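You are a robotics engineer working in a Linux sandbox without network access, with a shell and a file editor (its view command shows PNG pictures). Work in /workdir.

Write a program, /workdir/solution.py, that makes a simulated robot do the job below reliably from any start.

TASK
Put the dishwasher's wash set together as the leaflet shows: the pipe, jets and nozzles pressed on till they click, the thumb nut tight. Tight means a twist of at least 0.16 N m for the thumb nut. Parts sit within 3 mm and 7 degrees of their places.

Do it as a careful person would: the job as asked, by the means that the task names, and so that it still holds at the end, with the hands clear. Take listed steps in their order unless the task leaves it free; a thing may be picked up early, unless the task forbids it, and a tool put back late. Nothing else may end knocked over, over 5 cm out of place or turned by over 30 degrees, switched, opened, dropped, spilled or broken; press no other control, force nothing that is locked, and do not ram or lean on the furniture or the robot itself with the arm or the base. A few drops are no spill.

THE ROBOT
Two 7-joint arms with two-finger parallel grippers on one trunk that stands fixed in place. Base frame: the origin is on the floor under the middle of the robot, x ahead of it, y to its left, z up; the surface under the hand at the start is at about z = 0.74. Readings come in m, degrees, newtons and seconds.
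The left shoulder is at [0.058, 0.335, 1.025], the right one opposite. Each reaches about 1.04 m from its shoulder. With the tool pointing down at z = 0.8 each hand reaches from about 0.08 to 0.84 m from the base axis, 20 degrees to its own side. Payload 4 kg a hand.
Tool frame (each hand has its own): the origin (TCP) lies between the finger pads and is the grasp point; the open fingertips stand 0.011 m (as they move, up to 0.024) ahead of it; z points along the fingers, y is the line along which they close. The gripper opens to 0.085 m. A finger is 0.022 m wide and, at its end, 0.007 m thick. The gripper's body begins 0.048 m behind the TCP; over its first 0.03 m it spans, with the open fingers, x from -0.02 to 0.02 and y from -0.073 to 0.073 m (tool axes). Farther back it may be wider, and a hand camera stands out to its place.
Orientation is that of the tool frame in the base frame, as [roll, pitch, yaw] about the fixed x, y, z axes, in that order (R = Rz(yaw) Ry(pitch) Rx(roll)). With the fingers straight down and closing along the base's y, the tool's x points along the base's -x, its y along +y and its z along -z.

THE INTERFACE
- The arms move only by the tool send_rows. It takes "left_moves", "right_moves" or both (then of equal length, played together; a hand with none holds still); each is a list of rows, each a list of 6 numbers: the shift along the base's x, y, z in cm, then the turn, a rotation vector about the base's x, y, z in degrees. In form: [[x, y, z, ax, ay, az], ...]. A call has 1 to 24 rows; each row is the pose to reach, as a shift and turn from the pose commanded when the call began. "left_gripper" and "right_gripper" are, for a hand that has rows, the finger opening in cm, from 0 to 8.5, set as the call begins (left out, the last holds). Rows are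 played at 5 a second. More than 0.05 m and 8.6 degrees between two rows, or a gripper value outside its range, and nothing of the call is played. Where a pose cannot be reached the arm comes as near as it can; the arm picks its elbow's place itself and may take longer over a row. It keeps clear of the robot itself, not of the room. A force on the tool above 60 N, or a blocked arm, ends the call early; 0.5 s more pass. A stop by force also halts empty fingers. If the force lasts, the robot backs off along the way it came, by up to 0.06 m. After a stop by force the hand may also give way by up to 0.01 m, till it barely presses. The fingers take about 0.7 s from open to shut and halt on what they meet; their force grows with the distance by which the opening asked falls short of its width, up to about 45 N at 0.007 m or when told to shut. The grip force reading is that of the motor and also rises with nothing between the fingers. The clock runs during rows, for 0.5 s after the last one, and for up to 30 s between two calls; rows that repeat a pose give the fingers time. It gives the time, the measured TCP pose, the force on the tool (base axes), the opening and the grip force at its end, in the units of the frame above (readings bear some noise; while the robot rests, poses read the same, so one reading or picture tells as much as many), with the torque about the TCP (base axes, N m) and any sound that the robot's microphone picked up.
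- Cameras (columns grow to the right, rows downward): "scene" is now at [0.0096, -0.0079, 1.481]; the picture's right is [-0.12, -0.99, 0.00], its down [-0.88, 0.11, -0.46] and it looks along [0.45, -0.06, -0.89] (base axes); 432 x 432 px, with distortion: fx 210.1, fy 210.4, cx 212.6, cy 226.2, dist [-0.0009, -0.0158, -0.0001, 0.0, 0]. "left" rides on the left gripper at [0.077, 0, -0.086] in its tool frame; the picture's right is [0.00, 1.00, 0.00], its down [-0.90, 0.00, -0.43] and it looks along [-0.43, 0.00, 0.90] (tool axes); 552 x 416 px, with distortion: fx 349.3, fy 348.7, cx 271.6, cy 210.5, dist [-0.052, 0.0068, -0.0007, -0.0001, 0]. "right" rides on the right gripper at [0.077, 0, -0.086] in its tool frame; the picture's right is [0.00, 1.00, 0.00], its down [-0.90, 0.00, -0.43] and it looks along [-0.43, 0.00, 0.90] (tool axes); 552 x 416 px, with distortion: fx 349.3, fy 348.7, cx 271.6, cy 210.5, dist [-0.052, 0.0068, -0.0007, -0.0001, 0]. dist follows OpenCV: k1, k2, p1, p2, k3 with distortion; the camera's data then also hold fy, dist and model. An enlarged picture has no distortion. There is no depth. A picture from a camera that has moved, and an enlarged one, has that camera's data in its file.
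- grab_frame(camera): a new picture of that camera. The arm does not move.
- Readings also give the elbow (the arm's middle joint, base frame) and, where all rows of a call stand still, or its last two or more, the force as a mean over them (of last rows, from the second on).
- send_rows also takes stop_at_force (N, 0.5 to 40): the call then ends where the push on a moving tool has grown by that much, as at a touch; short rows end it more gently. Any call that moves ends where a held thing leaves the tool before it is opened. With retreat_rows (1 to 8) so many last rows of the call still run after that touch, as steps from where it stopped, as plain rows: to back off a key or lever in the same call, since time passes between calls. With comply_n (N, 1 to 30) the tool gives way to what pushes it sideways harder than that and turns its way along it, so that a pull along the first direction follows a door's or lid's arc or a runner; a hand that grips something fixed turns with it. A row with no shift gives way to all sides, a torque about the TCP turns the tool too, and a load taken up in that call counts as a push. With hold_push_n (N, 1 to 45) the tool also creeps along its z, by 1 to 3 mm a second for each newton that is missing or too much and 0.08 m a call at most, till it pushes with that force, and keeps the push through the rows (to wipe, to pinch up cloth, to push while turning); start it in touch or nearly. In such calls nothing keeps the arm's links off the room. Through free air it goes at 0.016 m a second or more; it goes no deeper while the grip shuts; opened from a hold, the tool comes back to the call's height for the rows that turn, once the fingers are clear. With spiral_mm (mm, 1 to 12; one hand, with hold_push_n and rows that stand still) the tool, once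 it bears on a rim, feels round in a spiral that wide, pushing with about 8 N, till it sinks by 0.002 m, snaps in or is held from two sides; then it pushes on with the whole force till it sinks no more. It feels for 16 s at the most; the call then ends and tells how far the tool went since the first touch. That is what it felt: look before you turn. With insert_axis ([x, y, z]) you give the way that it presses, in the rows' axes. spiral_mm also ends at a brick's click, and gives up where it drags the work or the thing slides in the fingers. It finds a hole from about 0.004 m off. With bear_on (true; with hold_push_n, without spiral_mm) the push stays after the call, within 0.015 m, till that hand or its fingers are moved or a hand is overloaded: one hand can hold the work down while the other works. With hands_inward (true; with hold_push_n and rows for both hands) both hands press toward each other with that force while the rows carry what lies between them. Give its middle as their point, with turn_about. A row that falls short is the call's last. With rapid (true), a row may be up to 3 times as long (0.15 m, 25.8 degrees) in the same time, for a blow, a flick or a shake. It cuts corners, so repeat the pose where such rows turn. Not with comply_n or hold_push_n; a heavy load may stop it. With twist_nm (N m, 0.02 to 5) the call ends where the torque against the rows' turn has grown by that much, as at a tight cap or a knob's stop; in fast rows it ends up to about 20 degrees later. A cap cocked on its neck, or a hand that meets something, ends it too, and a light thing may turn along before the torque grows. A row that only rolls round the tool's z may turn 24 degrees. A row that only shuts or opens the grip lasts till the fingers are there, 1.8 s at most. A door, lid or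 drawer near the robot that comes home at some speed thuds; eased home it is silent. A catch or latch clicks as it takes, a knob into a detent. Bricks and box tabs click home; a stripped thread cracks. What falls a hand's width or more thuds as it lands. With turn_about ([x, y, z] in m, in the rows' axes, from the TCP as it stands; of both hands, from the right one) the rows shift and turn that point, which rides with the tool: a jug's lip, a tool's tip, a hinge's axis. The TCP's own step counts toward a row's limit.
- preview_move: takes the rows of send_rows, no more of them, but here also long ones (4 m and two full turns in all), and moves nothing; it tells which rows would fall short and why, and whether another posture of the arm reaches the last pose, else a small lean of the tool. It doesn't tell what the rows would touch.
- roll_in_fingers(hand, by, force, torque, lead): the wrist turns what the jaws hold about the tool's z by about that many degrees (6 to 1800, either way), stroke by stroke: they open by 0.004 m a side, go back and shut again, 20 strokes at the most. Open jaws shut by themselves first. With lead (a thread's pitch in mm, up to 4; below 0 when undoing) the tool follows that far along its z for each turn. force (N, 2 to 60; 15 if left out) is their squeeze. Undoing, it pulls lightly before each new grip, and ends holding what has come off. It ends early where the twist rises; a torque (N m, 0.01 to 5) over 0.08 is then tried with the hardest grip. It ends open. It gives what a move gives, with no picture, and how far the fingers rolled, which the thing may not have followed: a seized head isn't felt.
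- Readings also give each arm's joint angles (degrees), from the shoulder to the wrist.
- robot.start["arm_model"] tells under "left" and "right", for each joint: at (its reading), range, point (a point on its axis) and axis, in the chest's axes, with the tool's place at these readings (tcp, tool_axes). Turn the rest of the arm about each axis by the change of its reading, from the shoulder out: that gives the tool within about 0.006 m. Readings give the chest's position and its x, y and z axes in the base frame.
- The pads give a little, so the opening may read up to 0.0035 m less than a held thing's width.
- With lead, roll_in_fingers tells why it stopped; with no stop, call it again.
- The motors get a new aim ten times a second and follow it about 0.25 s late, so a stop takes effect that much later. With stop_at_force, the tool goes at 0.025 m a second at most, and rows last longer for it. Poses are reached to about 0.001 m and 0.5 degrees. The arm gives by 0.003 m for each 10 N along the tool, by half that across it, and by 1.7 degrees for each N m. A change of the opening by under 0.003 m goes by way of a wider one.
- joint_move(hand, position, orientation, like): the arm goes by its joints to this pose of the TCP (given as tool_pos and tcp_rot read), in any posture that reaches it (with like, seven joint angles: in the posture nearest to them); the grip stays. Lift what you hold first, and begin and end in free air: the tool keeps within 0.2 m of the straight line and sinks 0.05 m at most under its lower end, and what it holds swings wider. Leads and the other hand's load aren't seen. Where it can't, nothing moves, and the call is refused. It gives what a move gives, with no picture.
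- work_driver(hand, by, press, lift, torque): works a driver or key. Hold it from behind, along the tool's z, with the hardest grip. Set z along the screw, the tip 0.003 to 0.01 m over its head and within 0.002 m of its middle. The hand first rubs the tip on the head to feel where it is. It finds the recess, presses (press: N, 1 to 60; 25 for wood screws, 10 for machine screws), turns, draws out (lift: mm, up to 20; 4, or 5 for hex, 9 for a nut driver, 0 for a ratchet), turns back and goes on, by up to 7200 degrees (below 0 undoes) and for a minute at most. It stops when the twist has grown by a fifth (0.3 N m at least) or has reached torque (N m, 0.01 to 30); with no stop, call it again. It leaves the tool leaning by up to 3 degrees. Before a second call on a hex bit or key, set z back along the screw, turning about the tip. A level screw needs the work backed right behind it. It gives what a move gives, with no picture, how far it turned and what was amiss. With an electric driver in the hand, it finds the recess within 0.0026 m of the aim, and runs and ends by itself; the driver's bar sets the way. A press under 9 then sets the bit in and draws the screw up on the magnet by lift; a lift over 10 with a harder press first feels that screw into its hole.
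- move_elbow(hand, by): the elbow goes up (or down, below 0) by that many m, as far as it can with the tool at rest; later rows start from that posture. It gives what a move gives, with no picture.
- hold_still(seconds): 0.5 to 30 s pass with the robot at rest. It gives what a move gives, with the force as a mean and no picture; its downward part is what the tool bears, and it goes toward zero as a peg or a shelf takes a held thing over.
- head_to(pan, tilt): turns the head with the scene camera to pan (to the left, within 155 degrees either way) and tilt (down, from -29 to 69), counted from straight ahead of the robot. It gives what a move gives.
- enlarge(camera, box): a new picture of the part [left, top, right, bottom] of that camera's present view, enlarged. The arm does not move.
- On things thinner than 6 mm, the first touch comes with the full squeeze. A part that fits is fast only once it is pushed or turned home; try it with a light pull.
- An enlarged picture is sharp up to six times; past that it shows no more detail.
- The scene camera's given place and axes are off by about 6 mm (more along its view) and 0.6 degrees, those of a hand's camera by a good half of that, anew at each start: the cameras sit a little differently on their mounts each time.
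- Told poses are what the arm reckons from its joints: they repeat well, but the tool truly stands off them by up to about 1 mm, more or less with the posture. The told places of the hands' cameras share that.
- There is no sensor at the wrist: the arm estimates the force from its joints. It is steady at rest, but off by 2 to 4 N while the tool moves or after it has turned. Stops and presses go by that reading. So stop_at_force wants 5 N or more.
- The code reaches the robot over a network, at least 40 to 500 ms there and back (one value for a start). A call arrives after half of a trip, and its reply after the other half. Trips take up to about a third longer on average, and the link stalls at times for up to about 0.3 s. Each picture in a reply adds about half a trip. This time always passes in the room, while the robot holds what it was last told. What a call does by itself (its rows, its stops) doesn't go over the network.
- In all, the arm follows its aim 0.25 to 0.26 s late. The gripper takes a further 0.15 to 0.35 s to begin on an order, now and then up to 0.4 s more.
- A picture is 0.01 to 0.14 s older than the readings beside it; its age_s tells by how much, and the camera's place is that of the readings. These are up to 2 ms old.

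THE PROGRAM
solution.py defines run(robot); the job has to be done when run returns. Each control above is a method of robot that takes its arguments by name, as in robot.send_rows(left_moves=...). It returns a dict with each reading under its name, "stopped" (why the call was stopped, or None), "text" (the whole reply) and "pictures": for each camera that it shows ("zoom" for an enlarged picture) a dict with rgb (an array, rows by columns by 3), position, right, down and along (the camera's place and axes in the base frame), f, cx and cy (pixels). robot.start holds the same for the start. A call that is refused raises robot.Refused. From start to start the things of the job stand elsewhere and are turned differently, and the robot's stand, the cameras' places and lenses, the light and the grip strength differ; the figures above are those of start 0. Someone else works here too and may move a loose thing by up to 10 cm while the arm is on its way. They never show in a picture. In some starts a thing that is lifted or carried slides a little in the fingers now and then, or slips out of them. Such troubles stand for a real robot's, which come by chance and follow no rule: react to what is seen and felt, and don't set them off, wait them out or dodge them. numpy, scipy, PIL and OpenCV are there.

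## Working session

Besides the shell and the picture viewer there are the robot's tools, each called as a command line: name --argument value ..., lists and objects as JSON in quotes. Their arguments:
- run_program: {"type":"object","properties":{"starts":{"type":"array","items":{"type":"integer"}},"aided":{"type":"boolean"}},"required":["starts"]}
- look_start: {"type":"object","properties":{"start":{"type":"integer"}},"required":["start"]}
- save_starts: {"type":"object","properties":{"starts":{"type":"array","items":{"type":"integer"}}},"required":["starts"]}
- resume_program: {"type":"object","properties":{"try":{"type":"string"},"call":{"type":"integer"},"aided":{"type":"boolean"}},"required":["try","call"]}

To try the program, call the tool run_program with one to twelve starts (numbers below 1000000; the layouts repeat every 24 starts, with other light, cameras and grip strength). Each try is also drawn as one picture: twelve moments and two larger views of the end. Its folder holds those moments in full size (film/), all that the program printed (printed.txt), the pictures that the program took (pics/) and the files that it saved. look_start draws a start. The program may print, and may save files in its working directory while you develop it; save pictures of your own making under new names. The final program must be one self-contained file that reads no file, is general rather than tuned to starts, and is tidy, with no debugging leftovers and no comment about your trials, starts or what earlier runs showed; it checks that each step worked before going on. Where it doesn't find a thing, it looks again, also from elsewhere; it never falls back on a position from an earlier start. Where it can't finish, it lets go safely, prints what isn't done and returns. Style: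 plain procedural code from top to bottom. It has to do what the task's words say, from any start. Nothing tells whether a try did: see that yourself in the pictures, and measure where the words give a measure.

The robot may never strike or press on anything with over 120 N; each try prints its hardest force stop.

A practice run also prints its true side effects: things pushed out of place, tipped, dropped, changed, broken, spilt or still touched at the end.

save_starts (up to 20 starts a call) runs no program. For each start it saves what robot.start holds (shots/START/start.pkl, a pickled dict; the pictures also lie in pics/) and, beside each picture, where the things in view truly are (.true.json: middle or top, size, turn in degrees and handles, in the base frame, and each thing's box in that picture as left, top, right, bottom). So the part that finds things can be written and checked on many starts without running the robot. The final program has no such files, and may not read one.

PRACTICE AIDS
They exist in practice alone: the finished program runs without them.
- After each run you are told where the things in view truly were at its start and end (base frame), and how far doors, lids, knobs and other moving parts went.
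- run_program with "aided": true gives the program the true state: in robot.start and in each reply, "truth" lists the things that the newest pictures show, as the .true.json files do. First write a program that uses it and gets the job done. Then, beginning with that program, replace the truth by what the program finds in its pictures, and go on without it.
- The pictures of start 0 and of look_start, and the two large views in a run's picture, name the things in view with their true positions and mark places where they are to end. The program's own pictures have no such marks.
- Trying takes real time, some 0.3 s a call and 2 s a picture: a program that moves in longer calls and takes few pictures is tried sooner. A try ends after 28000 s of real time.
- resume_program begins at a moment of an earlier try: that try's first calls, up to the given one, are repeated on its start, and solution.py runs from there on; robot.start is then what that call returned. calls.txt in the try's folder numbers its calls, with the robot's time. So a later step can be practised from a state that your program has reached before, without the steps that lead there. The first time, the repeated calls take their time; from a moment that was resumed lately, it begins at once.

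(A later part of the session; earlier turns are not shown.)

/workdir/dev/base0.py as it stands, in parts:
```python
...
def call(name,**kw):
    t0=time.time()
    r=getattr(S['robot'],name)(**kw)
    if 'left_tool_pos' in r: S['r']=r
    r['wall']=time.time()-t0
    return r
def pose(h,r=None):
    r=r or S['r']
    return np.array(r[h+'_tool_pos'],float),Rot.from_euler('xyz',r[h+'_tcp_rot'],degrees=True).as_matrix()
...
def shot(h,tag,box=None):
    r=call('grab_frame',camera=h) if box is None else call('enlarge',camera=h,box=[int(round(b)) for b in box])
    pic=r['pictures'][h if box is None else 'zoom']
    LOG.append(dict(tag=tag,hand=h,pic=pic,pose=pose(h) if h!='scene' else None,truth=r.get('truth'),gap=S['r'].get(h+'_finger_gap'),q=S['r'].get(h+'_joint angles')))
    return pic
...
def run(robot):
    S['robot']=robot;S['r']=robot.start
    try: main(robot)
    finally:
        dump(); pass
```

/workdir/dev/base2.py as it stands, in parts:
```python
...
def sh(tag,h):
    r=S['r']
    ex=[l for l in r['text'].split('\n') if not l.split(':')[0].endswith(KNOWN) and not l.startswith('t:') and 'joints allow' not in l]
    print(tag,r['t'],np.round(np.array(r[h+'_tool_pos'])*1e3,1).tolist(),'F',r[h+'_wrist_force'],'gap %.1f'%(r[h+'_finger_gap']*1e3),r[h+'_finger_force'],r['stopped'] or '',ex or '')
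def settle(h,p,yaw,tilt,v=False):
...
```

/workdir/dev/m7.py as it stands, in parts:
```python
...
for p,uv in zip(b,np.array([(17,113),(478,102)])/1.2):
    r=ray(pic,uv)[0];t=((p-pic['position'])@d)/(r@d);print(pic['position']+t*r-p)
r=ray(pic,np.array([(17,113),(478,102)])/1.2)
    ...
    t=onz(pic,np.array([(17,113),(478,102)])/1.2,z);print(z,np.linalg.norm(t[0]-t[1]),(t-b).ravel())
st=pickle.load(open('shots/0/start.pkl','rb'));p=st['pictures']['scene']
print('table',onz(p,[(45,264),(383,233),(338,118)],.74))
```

```bash
cd /workdir && mkdir -p src && sed -n 13,30p dev/base2.py && cat > src/1_geometry.py <<'E'
"""Put the dishwasher's wash set together with a two-armed robot.

The head camera surveys the table. Each hand camera is calibrated on the sump plate and then
measures every part before it is gripped, while it is held and after it has been seated.

Lengths are in metres and angles in degrees; only the drawings of the things are in millimetres.
A hand's pose is [x, y, z, yaw, tilt]: yaw is the direction of its camera side, and a positive tilt
swings the fingers toward that side. A thing's place is a 4 x 4 frame at the middle of its
underside; the plate's frame is at the middle of its top, with x along its length.
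"""
import cv2
import numpy as np
from scipy.spatial.transform import Rotation

MM = 0.001
TABLE_Z = 0.74
SIDE = {"left": 1, "right": -1}
SHOULDER = {hand: np.array([0.058, 0.335 * side, 1.025]) for hand, side in SIDE.items()}
UPPER_ARM, FOREARM, WRIST_TO_TCP = 0.4208, 0.3143, 0.3095
CAMERA_POSITION, CAMERA_PITCH = (0.077, 0.0, -0.086), 25.5
WIDE_OPEN = 0.085

PLATE_HEIGHT = 49 * MM
SPINDLE = (0, 20)
SOCKET = (0, -58)
HOLES = [(-110, -40), (110, -40)]

# body: (radius, height) profiles of the turned pieces; marks: circles that show on the top;
# bar: half length, half width at the hub and at the end, height; studs: distances from the hub;
# grip: width, and height of the fingertips; entry: how far the part travels into its seat.
PARTS = {
    "basket": dict(body=[[(19, 0), (21.3, 3), (21.3, 35)], [(27.7, 35.5), (27.7, 38.2)]],
                   marks=[(16, 38.4)], colour="red", grip=(9, 42), entry=35),
    "pipe": dict(body=[[(13, 0), (13, 13)], [(16.9, 13), (16.9, 61), (16, 62)]],
                 marks=[(10.3, 62)], colour="grey", grip=(34, 34), entry=10, clicks=True),
    "ring": dict(body=[[(15.3, 0), (16, 0.7), (16, 9.3), (15.3, 10)]],
                 marks=[(6.5, 10)], colour="white", grip=(32, 1.5), entry=91),
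    "wash arm": dict(body=[[(21, 0), (21, 24)]], marks=[(20.8, 23.7), (6.5, 24)], colour="steel",
                     bar=(150, 16.5, 12, 16), studs=(65, 125), stud=(4, 23), grip=(42, 9), entry=81),
    "jet": dict(body=[[(9.4, 0.2), (9.55, 12.6), (4.7, 17)]],
                marks=[(2.85, 17)], colour="blue", grip=(19, 2.5), entry=7, clicks=True),
    "spacer": dict(body=[[(11.3, 0), (12, 0.7), (12, 23.3), (11.3, 24)]],
                   marks=[(6.5, 24)], colour="black", grip=(24, 8), entry=57),
    "rinse arm": dict(body=[[(16, 0), (16, 18)]], marks=[(15.8, 17.7), (6.5, 18)], colour="steel",
                      bar=(140, 7, 7, 14), studs=(58, 112), stud=(3, 21), grip=(32, 3), entry=33),
    "nozzle": dict(body=[[(6.9, 0.2), (7.05, 12.4), (3.4, 16.8)]],
                   marks=[(2.07, 16.8)], colour="yellow", grip=(14, 2.5), entry=7, clicks=True),
    "nut": dict(body=[[(8.5, 0), (8.5, 5)], [(14.5, 5), (14.5, 15), (13.8, 15.6)]],
                marks=[(14, 15.5), (4.35, 15.6)], colour="yellow", grip=(29, 5), entry=6),
}
ARMS = ("wash arm", "rinse arm")
HANDLE = (22, 4.5, 38, 56)

# What the program knows at the moment; run() fills it.
world = {}


# ---------------------------------------------------------------- frames and shapes

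def wrap(angle, period=360):
    return (angle + period / 2) % period - period / 2


def heading(vector):
    return np.degrees(np.arctan2(vector[1], vector[0]))


def toward(angle):
    angle = np.radians(angle)
    return np.stack([np.cos(angle), np.sin(angle), 0 * angle], -1)


def unit(vectors):
    return vectors / (np.linalg.norm(vectors, axis=-1, keepdims=True) + 1e-12)


def frame(position=(0, 0, 0), yaw=0.0, pitch=0.0):
    (cy, cp), (sy, sp) = np.cos(np.radians([yaw, pitch])), np.sin(np.radians([yaw, pitch]))
    return np.array([[cy * cp, -sy, -cy * sp, position[0]], [sy * cp, cy, -sy * sp, position[1]],
                     [sp, 0, cp, position[2]], [0, 0, 0, 1]])


def nudge(shift=(0, 0, 0), turn=(0, 0, 0)):
    """The frame of a shift and a rotation vector."""
    result = frame(shift)
    result[:3, :3] = Rotation.from_rotvec(turn, degrees=True).as_matrix()
    return result


def moved(place, points):
    return np.asarray(points) @ place[:3, :3].T + place[:3, 3]


def tool_frame(pose):
    return frame(pose[:3], pose[3], pose[4]) * [1, -1, -1, 1]


def pose_of(tool):
    return np.array([*tool[:3, 3], heading([-tool[1, 1], tool[0, 1]]), heading([-tool[2, 2], tool[2, 0]])])


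def raised(pose, height):
    return pose + [0, 0, height, 0, 0]


def between(a, b, step):
    a, b = np.array(a, float), np.array(b, float)
    return np.linspace(a, b, 2 + int(np.linalg.norm(b - a, axis=-1).max() / step))


def turned(profile, centre=(0, 0)):
    """Surface points of a convex turned piece."""
    rings = np.vstack([between(a, b, 6) for a, b in zip(profile, profile[1:] + [(2, profile[-1][1])])])
    return np.vstack([r * toward(np.arange(0, 360, 10)) + [*centre, z] for r, z in rings]) * MM


def bar(length, near, far, bottom, top):
    """Surface points of a bar along x that tapers from its middle to both ends."""
    sections = [[(x, -w, bottom), (x, -w, top), (x, w, top), (x, w, bottom)]
                for x, w in [(-length, far), (0, near), (length, far)]]
    rails = np.vstack([between(a, b, 6) for a, b in zip(sections, sections[1:])])
    return np.vstack([between(rails[:, i], rails[:, i + 1], 6) for i in range(3)]).reshape(-1, 3) * MM


def on_leaflet(across, up):
    """Points on the leaflet's leaning board, measured from the middle of its lower edge."""
    across, up = np.meshgrid(across, up)
    return np.stack([0.512 * up, across, 0.859 * up], -1).reshape(-1, 3) * MM


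def build_solids():
    """Every thing as a list of convex pieces."""
    solids = {kind: [turned(profile) for profile in part["body"]] for kind, part in PARTS.items()}
    solids["basket"].append(bar(HANDLE[0], HANDLE[1], *HANDLE[1:]))
    for kind in ARMS:
        (length, near, far, top), (radius, height) = PARTS[kind]["bar"], PARTS[kind]["stud"]
        solids[kind].append(bar(length, near, far, 0, top))
        solids[kind] += [turned([(radius, top), (radius, height)], (end * x, 0))
                         for x in PARTS[kind]["studs"] for end in (-1, 1)]
    solids["plate"] = [bar(165, 95, 95, -4, 0), turned([(19, 0), (19, 11)], SOCKET),
                       turned([(15, 0), (15, 69)], SPINDLE), turned([(6, 69), (6, 146), (4, 160)], SPINDLE)]
    solids["plate"] += [turned([(11, -49), (8, -4)], (x, y)) for x in (-150, 150) for y in (-80, 80)]
    solids["leaflet"] = [on_leaflet(np.linspace(-215, 215, 40), np.linspace(0, 305, 28))]
    return solids


SOLIDS = build_solids()


def fingertip(gap):
    """How far the fingertips stand ahead of the TCP at this opening."""
    return np.sqrt(0.0571 ** 2 - (gap / 2 - 0.0049) ** 2) - 0.0325


def hand_boxes(gap):
    """The hand as boxes [low corner, high corner] in its tool frame, the two pads first."""
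    tip, half = fingertip(gap), gap / 2
    fingers = [(0.011, half, half + 0.008, tip - 0.012, tip),
               (0.011, half, half + 0.015, tip - 0.04, tip - 0.012),
               (0.02, half, half + 0.033, tip - 0.06, tip - 0.038),
               (0.02, half, min(half + 0.05, 0.075), -0.06, tip - 0.06)]
    boxes = [[(-x, min(side * near, side * far), back), (x, max(side * near, side * far), front)]
             for x, near, far, back, front in fingers for side in (-1, 1)]
    body = [(-0.02, 0.02, 0.062 + 0.14 * gap, -0.1, -0.048), (-0.038, 0.038, 0.038, -0.16, -0.083),
            (-0.046, 0.046, 0.046, -0.36, -0.14), (0.06, 0.1, 0.024, -0.115, -0.078),
            (0.03, 0.07, 0.01, -0.13, -0.098), (0.03, 0.08, 0.047, -0.165, -0.13),
            (-0.058, -0.03, 0.02, -0.12, -0.072)]
    return np.array(boxes + [[(x0, -y, back), (x1, y, front)] for x0, x1, y, back, front in body])


def corners(boxes):
    return np.stack([boxes[:, [i & 1, i >> 1 & 1, i >> 2], [0, 1, 2]] for i in range(8)], 1)


def arm_surface(hand, elbow, tool):
    """Surface points of the upper arm, the forearm and the hand, drawn generously."""
    wrist, palm = moved(tool, [(0, 0, -WRIST_TO_TCP), (0.015, 0, -0.075)])
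    ball = np.vstack([np.cos(a) * toward(np.arange(0, 360, 30)) + [0, 0, np.sin(a)] for a in np.linspace(-1.3, 1.3, 5)])
    links = [(SHOULDER[hand] + 0.075 * ball, elbow + 0.07 * ball), (elbow + 0.07 * ball, wrist + 0.06 * ball),
             (wrist + 0.06 * ball, palm + 0.11 * ball)]
    return [between(a, b, 0.03).reshape(-1, 3) for a, b in links]


def on_plate(hand, xy=(0, 0), height=0, yaw=0):
    """A place on the plate, where this hand has measured it."""
    return world["plate_for"].get(hand, world["plate"]) @ frame(np.array([*xy, height]) * MM, yaw)


def table_height():
    return world["plate"][2, 3] - PLATE_HEIGHT


def of_kind(kind, seated):
    return [thing for thing in world["things"] if thing["kind"] == kind and thing["seated"] == seated]


def remember(kind, place, seated=False):
    world["things"].append(dict(kind=kind, place=place, seated=seated))
    return world["things"][-1]


def forget(thing):
    world["things"] = [other for other in world["things"] if other is not thing]


E
cat > src/2_pictures.py <<'E'
# ---------------------------------------------------------------- readings and pictures

def command(name, **arguments):
    reply = getattr(world["robot"], name)(**arguments)
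    dbg_call(name, arguments, reply)  #dbg
    if "left_tool_pos" in reply:
        world["reading"] = reply
    return reply


def reading(hand, name):
    return np.array(world["reading"][hand + "_" + name], float)


def tool_now(hand):
    tool = frame(reading(hand, "tool_pos"))
    tool[:3, :3] = Rotation.from_euler("xyz", reading(hand, "tcp_rot"), degrees=True).as_matrix()
    return tool


def camera_frame(view, correction):
    """Where the camera truly is: the correction holds its shift and turn on its mount, then the
    lean of what carries it."""
    carrier = view["carrier"].copy()
    carrier[:3, :3] = nudge(turn=correction[6:])[:3, :3] @ carrier[:3, :3]
    return carrier @ view["mount"] @ nudge(correction[:3], correction[3:6])


def corrected(view, correction=None):
    correction = world["correction"][view["camera"]] if correction is None else correction
    return dict(view, frame=camera_frame(view, correction))


def hand_view(hand, tool):
    """The hand camera's view from this tool frame, still without a picture."""
    lens = world["robot"].start["pictures"][hand]
    mount = frame(CAMERA_POSITION, 0, CAMERA_PITCH) @ frame(yaw=90)
    return corrected(dict(camera=hand, carrier=tool, mount=mount, f=lens["f"], size=lens["rgb"].shape[1::-1],
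                          centre=np.array([lens["cx"], lens["cy"]]) - 0.5))


def take_picture(camera, box=None):
    """A new view, free of distortion; with a box, an enlarged one."""
    if box is None:
        picture = command("grab_frame", camera=camera)["pictures"][camera]
    else:
        picture = command("enlarge", camera=camera, box=[int(round(v)) for v in box])["pictures"]["zoom"]
    rgb, f, centre = np.ascontiguousarray(picture["rgb"]), picture["f"], np.array([picture["cx"], picture["cy"]]) - 0.5
    if "dist" in picture:
        lens, ideal = (np.array([[f, 0, centre[0]], [0, fy, centre[1]], [0, 0, 1]]) for fy in (picture["fy"], f))
        maps = cv2.initUndistortRectifyMap(lens, np.array(picture["dist"], float), None, ideal, rgb.shape[1::-1], cv2.CV_32F)
        rgb = cv2.remap(rgb, *maps, cv2.INTER_CUBIC, borderMode=cv2.BORDER_REPLICATE)
    if camera == "scene":
        view = dict(camera=camera, carrier=frame(picture["position"]), mount=frame())
        view["carrier"][:3, :3] = np.transpose([picture["right"], picture["down"], picture["along"]])
        robot = []
    else:
        view = hand_view(camera, tool_now(camera))
        robot = list(moved(view["carrier"], corners(hand_boxes(reading(camera, "finger_gap"))[:9])))
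    for hand in SIDE:
        if hand != camera:
            robot += arm_surface(hand, reading(hand, "elbow"), tool_now(hand))
    return corrected(dict(view, rgb=rgb, f=f, centre=centre, size=rgb.shape[1::-1], robot=robot))


def take_close_up(hand, point, radius):
    """An enlarged view of what lies within this radius of a point."""
    view = hand_view(hand, tool_now(hand))
    size = np.array(view["size"])
    half = size * np.clip(radius * pixels_per_metre(view, point) / size[1], 0.1, 0.5)
    middle = np.clip(project(view, point), half, size - half)
    return take_picture(hand, [*(middle - half), *(middle + half)])


def project(view, points):
    local = (points - view["frame"][:3, 3]) @ view["frame"][:3, :3]
    return view["centre"] + view["f"] * local[..., :2] / np.maximum(local[..., 2:], 0.002)


def back_project(view, pixels, height):
    rays = np.insert((np.asarray(pixels, float) - view["centre"]) / view["f"], 2, 1, axis=-1) @ view["frame"][:3, :3].T
    return view["frame"][:3, 3] + rays * (height - view["frame"][2, 3]) / np.minimum(rays[..., 2:], -0.05)


def pixels_per_metre(view, point):
    return view["f"] / np.linalg.norm(point - view["frame"][:3, 3])


def sample(image, pixels):
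    """The image's values at these pixels, and 0 outside it."""
    grid = np.clip(pixels, -9, 30000).reshape(-1, pixels.shape[-2], 2).astype(np.float32)
    values = np.concatenate([cv2.remap(image, grid[i:i + 30000], None, cv2.INTER_LINEAR) for i in range(0, len(grid), 30000)])
    return values.reshape(pixels.shape[:-1] + image.shape[2:])


def blank_out(image, view, solids, margin=0.0):
    """Set the image to 0 where these convex solids show in it."""
    for points in solids:
        points = points[(points - view["frame"][:3, 3]) @ view["frame"][:3, 2] > 0.02]
        if len(points) > 2:
            hull = cv2.convexHull(np.round(np.clip(project(view, points), -20000, 20000)).astype(np.int32))
            cv2.fillConvexPoly(image, hull, 0)
            cv2.polylines(image, [hull], True, 0, 1 + int(2 * margin * pixels_per_metre(view, points.mean(0))))
    return image


def solids_of(things):
    return [moved(thing["place"], points) for thing in things for points in SOLIDS[thing["kind"]]]


def open_sight(view, solids=(), margin=0.0005):
    """1 where neither the robot nor these solids are in the way."""
    sight = np.pad(np.ones((view["size"][1] - 8, view["size"][0] - 8), np.float32), 4)
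    return blank_out(sight, view, [*view["robot"], *solids], margin)


# ---------------------------------------------------------------- fitting edges
# An outline is an array of tiny segments, each a pair of points on an edge.

def circle_outline(radius, height, centre=(0, 0), count=36):
    angles = np.linspace(0, 360, count, endpoint=False)[:, None] + [0, 0.1]
    return (radius * toward(angles) + [*centre, height]) * MM


def line_outline(a, b, step):
    points = between(a, b, step)[1:-1]
    return np.stack([points, points + 1e-3 * (np.array(b) - a)], 1) * MM


def rectangle_outline(x, y, height, step):
    points = [(-x, -y, height), (x, -y, height), (x, y, height), (-x, y, height)]
    return np.vstack([line_outline(points[i - 1], points[i], step) for i in range(4)])


def plate_outline():
    return np.vstack([rectangle_outline(165, 95, 0, 7)] + [circle_outline(22.7, 0, hole) for hole in HOLES])


def bar_outline(kind):
    """The edges of a spray arm's top, away from its hub."""
    length, near, far, top = PARTS[kind]["bar"]
    edges = []
    for end in (-1, 1):
        edges += [line_outline((end * 26, side * near, top), (end * (length - 8), side * far, top), 3) for side in (-1, 1)]
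        edges += [circle_outline(*PARTS[kind]["stud"], (end * x, 0), 10) for x in PARTS[kind]["studs"]]
    return np.vstack(edges)


def silhouette(view, kind, place, count=60):
    """The outline that a part shows against its background, in the part's own frame."""
    pixels = [project(view, moved(place, points)).astype(np.float32) for points in SOLIDS[kind]]
    hulls = [cv2.convexHull(points, returnPoints=False)[:, 0] for points in pixels]
    segments = []
    for i, hull in enumerate(hulls):
        loop = np.append(hull, hull[0])
        way = np.append(0, np.cumsum(np.linalg.norm(np.diff(pixels[i][loop], axis=0), axis=1)))
        stops = way[-1] * (np.arange(count)[:, None] + [0, 0.2]) / count
        for segment in np.stack([np.interp(stops, way, axis) for axis in SOLIDS[kind][i][loop].T], -1):
            pixel = tuple(map(float, project(view, moved(place, segment[0]))))
            if all(cv2.pointPolygonTest(pixels[j][hulls[j]], pixel, False) < 0 for j in range(len(hulls)) if j != i):
                segments.append(segment)
    return np.array(segments)


def part_outline(view, kind, place):
    """The edges of a part that can be relied on; the sides of steel parts mirror their surroundings."""
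    edges = [bar_outline(kind)[::3] if kind in ARMS else silhouette(view, kind, place)]
    eye = moved(np.linalg.inv(place), view["frame"][:3, 3])
    if unit(eye)[2] > 0.3:
        edges += [circle_outline(*mark) for mark in PARTS[kind]["marks"]]
        if kind == "basket":
            edges[-1] = edges[-1][np.abs(edges[-1][:, 0, 1]) > 9 * MM]
            edges.append(rectangle_outline(HANDLE[0], HANDLE[1] - 0.5, HANDLE[3], 2))
    return np.vstack(edges)


def in_sight(view, outline, place, solids=()):
    return outline[sample(open_sight(view, solids), project(view, moved(place, outline[:, 0]))) > 0.99]


def edge_agreement(view, outline, places, blur):
    """For each place, how well the outline lies along edges of the picture (1 at best)."""
    image = cv2.GaussianBlur(np.sqrt(view["rgb"].astype(np.float32) + 4), (0, 0), blur)
    dx, dy = (cv2.Sobel(image, -1, *order) * blur / 8 for order in [(1, 0), (0, 1)])
    xx, yy, xy = (dx * dx).sum(2), (dy * dy).sum(2), (dx * dy).sum(2)
    scale = cv2.dilate(xx + yy, np.ones((2 * int(1.5 * blur) + 1,) * 2)) + 0.2 ** 2
    field = np.dstack([xx - yy, 2 * xy]) / scale[..., None]
    places = np.asarray(places)
    pixels = project(view, np.einsum("pij,nkj->pnki", places[:, :3, :3], outline) + places[:, None, None, :3, 3])
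    tx, ty = np.moveaxis(unit(pixels[:, :, 1] - pixels[:, :, 0]), -1, 0)
    values = sample(field, pixels[:, :, 0])
    return (values[..., 0] * (ty * ty - tx * tx) - values[..., 1] * 2 * tx * ty).mean(1)


def nearest_edges(image, segments, window):
    """For each segment in the picture: its normal, the offset to the edge, and whether there is one."""
    along = unit(segments[:, 1] - segments[:, 0])
    normal = along[:, ::-1] * [1, -1]
    steps = np.arange(-window - 1.5, window + 1.6, 0.5)
    line = segments[:, :1] + steps[:, None] * normal[:, None]
    profile = sum(sample(image, line + shift * along[:, None]) for shift in (-1.5, 0, 1.5)) / 3
    slope = np.linalg.norm(profile[:, 2:] - profile[:, :-2], axis=2)
    before, here, after, steps = slope[:, :-2], slope[:, 1:-1], slope[:, 2:], steps[2:-2]
    merit = np.sqrt(here) * (here >= before) * (here > after) * np.exp(-0.7 * (steps / window) ** 2)
    best = np.arange(len(segments)), merit.argmax(1)
    bend = np.minimum(before[best] - 2 * here[best] + after[best], -1e-6)
    offset = steps[best[1]] + 0.25 * np.clip((before[best] - after[best]) / bend, -1, 1)
    return normal, offset, (merit[best] > 0) & (here[best] > 2.5)


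def fit_edges(views, segments, spread, windows):
    """Find the corrections x for which segments(x), one array for each view, lie on edges.

    spread tells how large each correction is likely to be, windows how many pixels are searched
    in each round. Returns x and the share of the segments that ended on an edge."""
    images = [cv2.GaussianBlur(view["rgb"].astype(np.float32), (0, 0), 0.9) for view in views]
    spread = np.array(spread, float)
    x = np.zeros(len(spread))
    if min(map(len, segments(x))) < 12:
        return x, 0.0
    for window in windows:
        now = segments(x * spread)
        normal, offset, found = map(np.concatenate, zip(*[nearest_edges(*pair, window) for pair in zip(images, now)]))
        shifts = [np.vstack(segments((x + step) * spread)) - np.vstack(now) for step in 0.01 * np.eye(len(x))]
        jacobian = np.transpose([(shift[:, 0] * normal).sum(1) / 0.01 for shift in shifts])
        miss = offset
        for tolerance in window * np.array([1, 0.5, 0.3, 0.2, 0.2]):
            weighted = jacobian.T * found / (1 + (miss / tolerance) ** 2) / (0.4 * window) ** 2
            step = np.linalg.solve(weighted @ jacobian + np.eye(len(x)), weighted @ offset - x)
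            miss = offset - jacobian @ step
        x = x + step
    dbg_fit(views, segments(x * spread), found & (np.abs(miss) < 0.6 * windows[-1]))  #dbg
    return x * spread, np.mean(found & (np.abs(miss) < 0.6 * windows[-1]))


def fit_place(view, outline, guesses, freedom):
    """Pick the best of the guessed places and refine it; returns the place and the fit's quality.

    freedom is the likely error of that guess: shifts along the base's axes, turns about its own."""
    if len(outline) < 12:
        return guesses[0], 0.0
    scale = MM * pixels_per_metre(view, guesses[len(guesses) // 2][:3, 3])
    guess = guesses[np.argmax(edge_agreement(view, outline, guesses, max(1.0, 0.5 * scale)))]

    def place(x):
        return frame(x[:3]) @ guess @ nudge(turn=x[3:])

    windows = np.maximum(scale * np.array([1.5, 1, 0.7]), [3, 2.5, 2])
    x, quality = fit_edges([view], lambda x: [project(view, moved(place(x), outline))], freedom, windows)
    return place(x), quality


def spread_out(place, reach, step):
    steps = np.arange(-reach, reach + step / 2, step)
    return [frame((x, y, 0)) @ place for x in steps for y in steps]


E
cat > src/3_finding.py <<'E'
# ---------------------------------------------------------------- finding things by colour

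def colour_masks(view):
    """Masks of the job's colours, judged against the green table under the same light."""
    rgb = cv2.GaussianBlur(view["rgb"].astype(np.float32), (0, 0), 1.0) + 4
    red, blue = np.log(rgb[..., 0] / rgb[..., 1]), np.log(rgb[..., 2] / rgb[..., 1])
    green = (red + blue < -0.27) & (red < 0.03) & (blue > -0.45) & (blue < -0.05)
    if green.mean() < 0.01:
        return None
    red, blue = red - np.median(red[green]), blue - np.median(blue[green])
    light = rgb[..., 1] / np.median(rgb[..., 1][green])
    masks = dict(red=(red > 0.7) & (blue > -0.45), blue=(blue > 0.38) & (red < 0.08), yellow=blue < -0.45)
    plain = ~(masks["red"] | masks["blue"] | masks["yellow"])
    neutral = plain & (red + blue > 0.16) & (red < 0.45)
    masks.update(steel=neutral, white=neutral & (light > 0.85), grey=neutral | plain & (light < 0.35),
                 black=neutral & (light < 0.75) | plain & (light < 0.42))
    masks["table"] = (np.abs(red + blue) < 0.15) & (np.abs(red - blue) < 0.2)
    return masks


def find_table(view):
    """The table's frame, with x pointing away from the robot, and its half depth and half width."""
    masks = colour_masks(view)
    if masks is None:
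        return None
    top = cv2.morphologyEx(masks["table"].astype(np.uint8), cv2.MORPH_OPEN, np.ones((5, 5)))
    points = back_project(view, np.argwhere(top)[::3, ::-1], TABLE_Z)[:, :2]
    points = points[np.linalg.norm(points, axis=1) < 1.6].astype(np.float32)
    if len(points) < 300:
        return None
    middle, (depth, width), yaw = cv2.minAreaRect(points)
    if depth > width:
        depth, width, yaw = width, depth, yaw + 90
    yaw = heading(middle) + wrap(yaw - heading(middle), 180)
    return frame((*middle, TABLE_Z), yaw), np.array([depth, width]) / 2


def table_spots(step, border):
    place, half = world["table"]
    xs, ys = (np.arange(border - extent, extent - border, step) for extent in half)
    return moved(place, np.stack(np.meshgrid(xs, ys, 0), -1).reshape(-1, 3))


def scan_table():
    """One large, sharp view of the whole table, pieced together from enlarged head pictures."""
    whole = take_picture("scene")
    world["table"] = find_table(whole) or world["table"]
    size = np.array(whole["size"])
    spots = table_spots(0.03, 0)
    pixels = np.clip(project(whole, np.vstack([spots, spots + [0, 0, 0.06]])), 0, size)
    low, high = pixels.min(0), pixels.max(0)
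    zoom = 3.2
    side = size[0] / zoom
    mosaic = dict(whole, f=zoom * whole["f"], centre=zoom * (whole["centre"] - low), size=tuple(map(int, zoom * (high - low))))
    tiles = [whole]
    for x in between([low[0] - 3], [max(low[0], high[0] - side) + 3], side - 8)[:, 0]:
        column = pixels[(pixels[:, 0] >= x) & (pixels[:, 0] <= x + side), 1]
        for y in np.arange(column.max() + 3, column.min() + 8, 8 - side):
            corner = np.clip([x, y - side], 0, size - side)
            tiles.append(take_picture("scene", [*corner, *(corner + side)]))
    mosaic["rgb"] = np.zeros((*mosaic["size"][::-1], 3), np.uint8)
    for tile in tiles:
        scale = mosaic["f"] / tile["f"]
        warp = np.column_stack([scale * np.eye(2), mosaic["centre"] - scale * tile["centre"]])
        cv2.warpAffine(tile["rgb"], warp, mosaic["size"], mosaic["rgb"], borderMode=cv2.BORDER_TRANSPARENT)
    return mosaic


def best_match(view, field, inside, outsides, spots, yaws):
    """The place where the inside points are on the field's +1 and each set of outside points on its -1."""
    probes = np.vstack([inside, *outsides])
    weights = np.concatenate([np.full(len(inside), 0.5 / len(inside))]
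                             + [np.full(len(points), -0.5 / len(points) / len(outsides)) for points in outsides])
    best = -1.0, None
    for yaw in yaws if len(spots) else ():
        scores = sample(field, project(view, spots[:, None] + moved(frame(yaw=yaw), probes))) @ weights
        if scores.max() > best[0]:
            best = scores.max(), frame(spots[scores.argmax()], yaw)
    return best


def signed(mask, sight):
    return cv2.GaussianBlur(2 * mask.astype(np.float32) - 1, (0, 0), 1.2) * sight


def spots_on(view, field, step, height):
    """The spots of the table above which the field is set at this height."""
    spots = table_spots(step, 0.01)
    return spots[sample(field, project(view, spots[:, None] + [0, 0, height]))[:, 0] > 0.3]


def find_plate(view, masks):
    field = signed(masks["steel"], open_sight(view))
    inside = np.vstack([rectangle_outline(157, 87, 0, 20), rectangle_outline(135, 40, 0, 20)[-20:]])[:, 0]
    outsides = [rectangle_outline(175, 105, 0, 20)[:, 0], np.vstack([circle_outline(11, 0, hole, 6) for hole in HOLES])[:, 0]]
    spots = spots_on(view, cv2.dilate(field, np.ones((15, 15))), 0.008, PLATE_HEIGHT) + [0, 0, PLATE_HEIGHT]
    score, place = best_match(view, field, inside, outsides, spots, np.arange(0, 360, 4))
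    dbg("plate score", score)  #dbg
    if score < 0.5:
        return None
    guesses = [guess @ frame(yaw=yaw) for guess in spread_out(place, 0.008, 0.002) for yaw in range(-3, 4)]
    return fit_place(view, in_sight(view, plate_outline(), place), guesses, [0.003, 0.003, 0, 0, 0, 1])[0]


def find_leaflet(view, masks):
    sight = open_sight(view, solids_of(of_kind("plate", True)), 0.004)
    field = signed(~masks["table"], sight)
    inside = on_leaflet(np.linspace(-203, 203, 15), [8, 40, 80, 160])
    outsides = [on_leaflet(np.linspace(-200, 200, 30), -9), on_leaflet([-222, 222], np.arange(5, 120, 10))]
    yaws = heading(world["table"][0][:, 0]) + np.arange(-30, 31, 2)
    score, place = best_match(view, field, inside, outsides, spots_on(view, field, 0.008, 0.06), yaws)
    dbg("leaflet score", score)  #dbg
    if score < 0.45:
        return None
    a, b, c, d = on_leaflet([-212, 212], [0, 303]) / MM
    outline = np.vstack([line_outline(*ends, 8) for ends in [(a, b), (a, c), (b, d), (c, d)]])
    guesses = [guess @ frame(yaw=yaw) for guess in spread_out(place, 0.015, 0.003) for yaw in range(-3, 4)]
    return fit_place(view, in_sight(view, outline, place), guesses, [0.003, 0.003, 0, 0, 0, 1])[0]


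def match_arm(view, field, kind):
    length, near, far, top = PARTS[kind]["bar"]
    rails = [np.vstack([between((end * 28, side * (near + out), top), (end * (length - 12), side * (far + out), top), 10)
                        for end in (-1, 1) for side in (-1, 1)]) * MM for out in (-4, 8)]
    beyond = np.array([(end * (length + x), 0, top) for end in (-1, 1) for x in (4, 8, 12, 16)]) * MM
    hub = circle_outline(PARTS[kind]["marks"][0][0] - 4, PARTS[kind]["marks"][0][1], count=12)[:, 0]
    spots = spots_on(view, cv2.dilate(field, np.ones((11, 11))), 0.004, top * MM)
    return best_match(view, field, np.vstack([rails[0], hub]), [np.vstack([rails[1], beyond])], spots, np.arange(0, 180, 2))


def match_upright(view, field, kind, blob):
    middle = np.vstack(SOLIDS[kind])[:, 2].max() / 2
    spots = back_project(view, blob[::1 + len(blob) // 400], table_height() + middle) - [0, 0, middle]
    spots = spots[(np.abs(moved(np.linalg.inv(world["table"][0]), spots)[:, :2]) < world["table"][1] - 0.012).all(1)]
    if not len(spots):
        return -1.0, None
    spot = spots.mean(0)
    centre = project(view, spot + [0, 0, middle])
    rim = project(view, spot + silhouette(view, kind, frame(spot), 24)[:, 0]) - centre
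    band = unit(rim) * (1.5 + 0.002 * pixels_per_metre(view, spot))
    inside, outside = (back_project(view, centre + offsets, spot[2] + middle) - spot
                       for offsets in (np.vstack([rim - 0.6 * band, 0.6 * rim[::2]]), rim + band))
    return best_match(view, field, inside, [outside], spots, [0])


def find_parts(view, masks, sight):
    """The loose parts that this view shows, as (kind, place)."""
    found, sight = [], sight.copy()
    for kind in ARMS:
        if world["needed"][kind]:
            score, place = match_arm(view, signed(masks["steel"], sight), kind)
            dbg_note(kind, score, place)  #dbg
            if score > 0.6:
                found.append((kind, place))
                blank_out(sight, view, solids_of([dict(kind=kind, place=place)]), 0.003)
    matches = []
    for kind, part in PARTS.items():
        if kind not in ARMS and world["needed"][kind]:
            field = signed(masks[part["colour"]], sight)
            count, labels, stats, _ = cv2.connectedComponentsWithStats((field > 0.2).astype(np.uint8))
            matches += [(*match_upright(view, field, kind, np.argwhere(labels == i)[:, ::-1]), kind)
                        for i in range(1, count) if stats[i, cv2.CC_STAT_AREA] > 20]
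    for score, place, kind in sorted(matches, key=lambda match: -match[0]):
        taken = sum(other == kind for other, _ in found)
        if score > 0.45: dbg_note(kind, score, place)  #dbg
        if score > 0.6 and taken < world["needed"][kind]:
            solids = solids_of([dict(kind=kind, place=place)])
            if sample(sight, project(view, np.vstack(solids))).mean() > 0.5:
                found.append((kind, place))
                blank_out(sight, view, solids)
    return found


def note_parts(view):
    """Bring the list of loose parts up to date with what this view shows."""
    masks = colour_masks(view)
    if masks is None:
        return
    sight = open_sight(view, solids_of([thing for thing in world["things"] if thing["seated"]]), 0.003)
    found = find_parts(view, masks, sight)
    bare = masks["table"] * sight
    for thing in [thing for thing in world["things"] if not thing["seated"]]:
        gone = sample(bare, project(view, np.vstack(solids_of([thing])))).mean() > 0.8
        again = any(kind == thing["kind"] and np.linalg.norm((place - thing["place"])[:2, 3]) < 0.025 for kind, place in found)
        if gone or again:
            forget(thing)
    for kind, place in found:
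        if kind == "basket":
            place = turn_to_handle(view, place)
        remember(kind, place)
    dbg_things(view)  #dbg


def turn_to_handle(view, place):
    """A basket's place, turned so that its x runs along the handle."""
    outline = np.vstack([rectangle_outline(HANDLE[0], HANDLE[1], HANDLE[3], 2), circle_outline(27.7, 38)])
    guesses = [guess @ frame(yaw=yaw) for guess in spread_out(place, 0.003, 0.001) for yaw in range(0, 180, 4)]
    blur = max(0.8, 0.7 * MM * pixels_per_metre(view, place[:3, 3]))
    return guesses[np.argmax(edge_agreement(view, outline, guesses, blur))]


E
```

```text
        rel(h,d,rv=rv)
def tcp(base,low,w,yaw,tilt):
    # lowest finger corner at height low above base; pad centre line meets the part's axis 6mm behind the tips
    t=np.radians(tilt);R=axes(yaw,tilt)
    return np.array(base)+[0,0,low+.011*abs(np.sin(t))+.004*np.cos(t)]-R[:,2]*(tip(w)-.004)
def pick(h,xy,low,w,yaw,tilt=0,up=1.03):
    p=tcp([*xy,.74],low,w,yaw,tilt)
    move(h,([*p[:2],max(pose(h)[0][2],.9)],yaw,tilt),(p+[0,0,.03],yaw,tilt),grip=w*100+2)
    move(h,(p,yaw,tilt));settle(h,p,yaw,tilt)
    rel(h,[0,0,0],grip=0);sh('closed',h)
    off=pose(h)[0]-p
    move(h,([*p[:2],up],yaw,tilt));sh('lifted',h)
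    shot(h,'held',[96,145,456,416])
def over(h,base,low,w,yaw,tilt,dz):
    p=tcp(base,low,w,yaw,tilt)
    move(h,([*p[:2],max(pose(h)[0][2],p[2]+dz)],yaw,tilt),(p+[0,0,dz+.01],yaw,tilt),(p+[0,0,dz],yaw,tilt));settle(h,p+[0,0,dz],yaw,tilt,True)
    print('seat z %.1f'%(p[2]*1e3));sh('over',h);shot(h,'over',[96,145,456,416]);return p
def leave(h,w,up=1.03):
```

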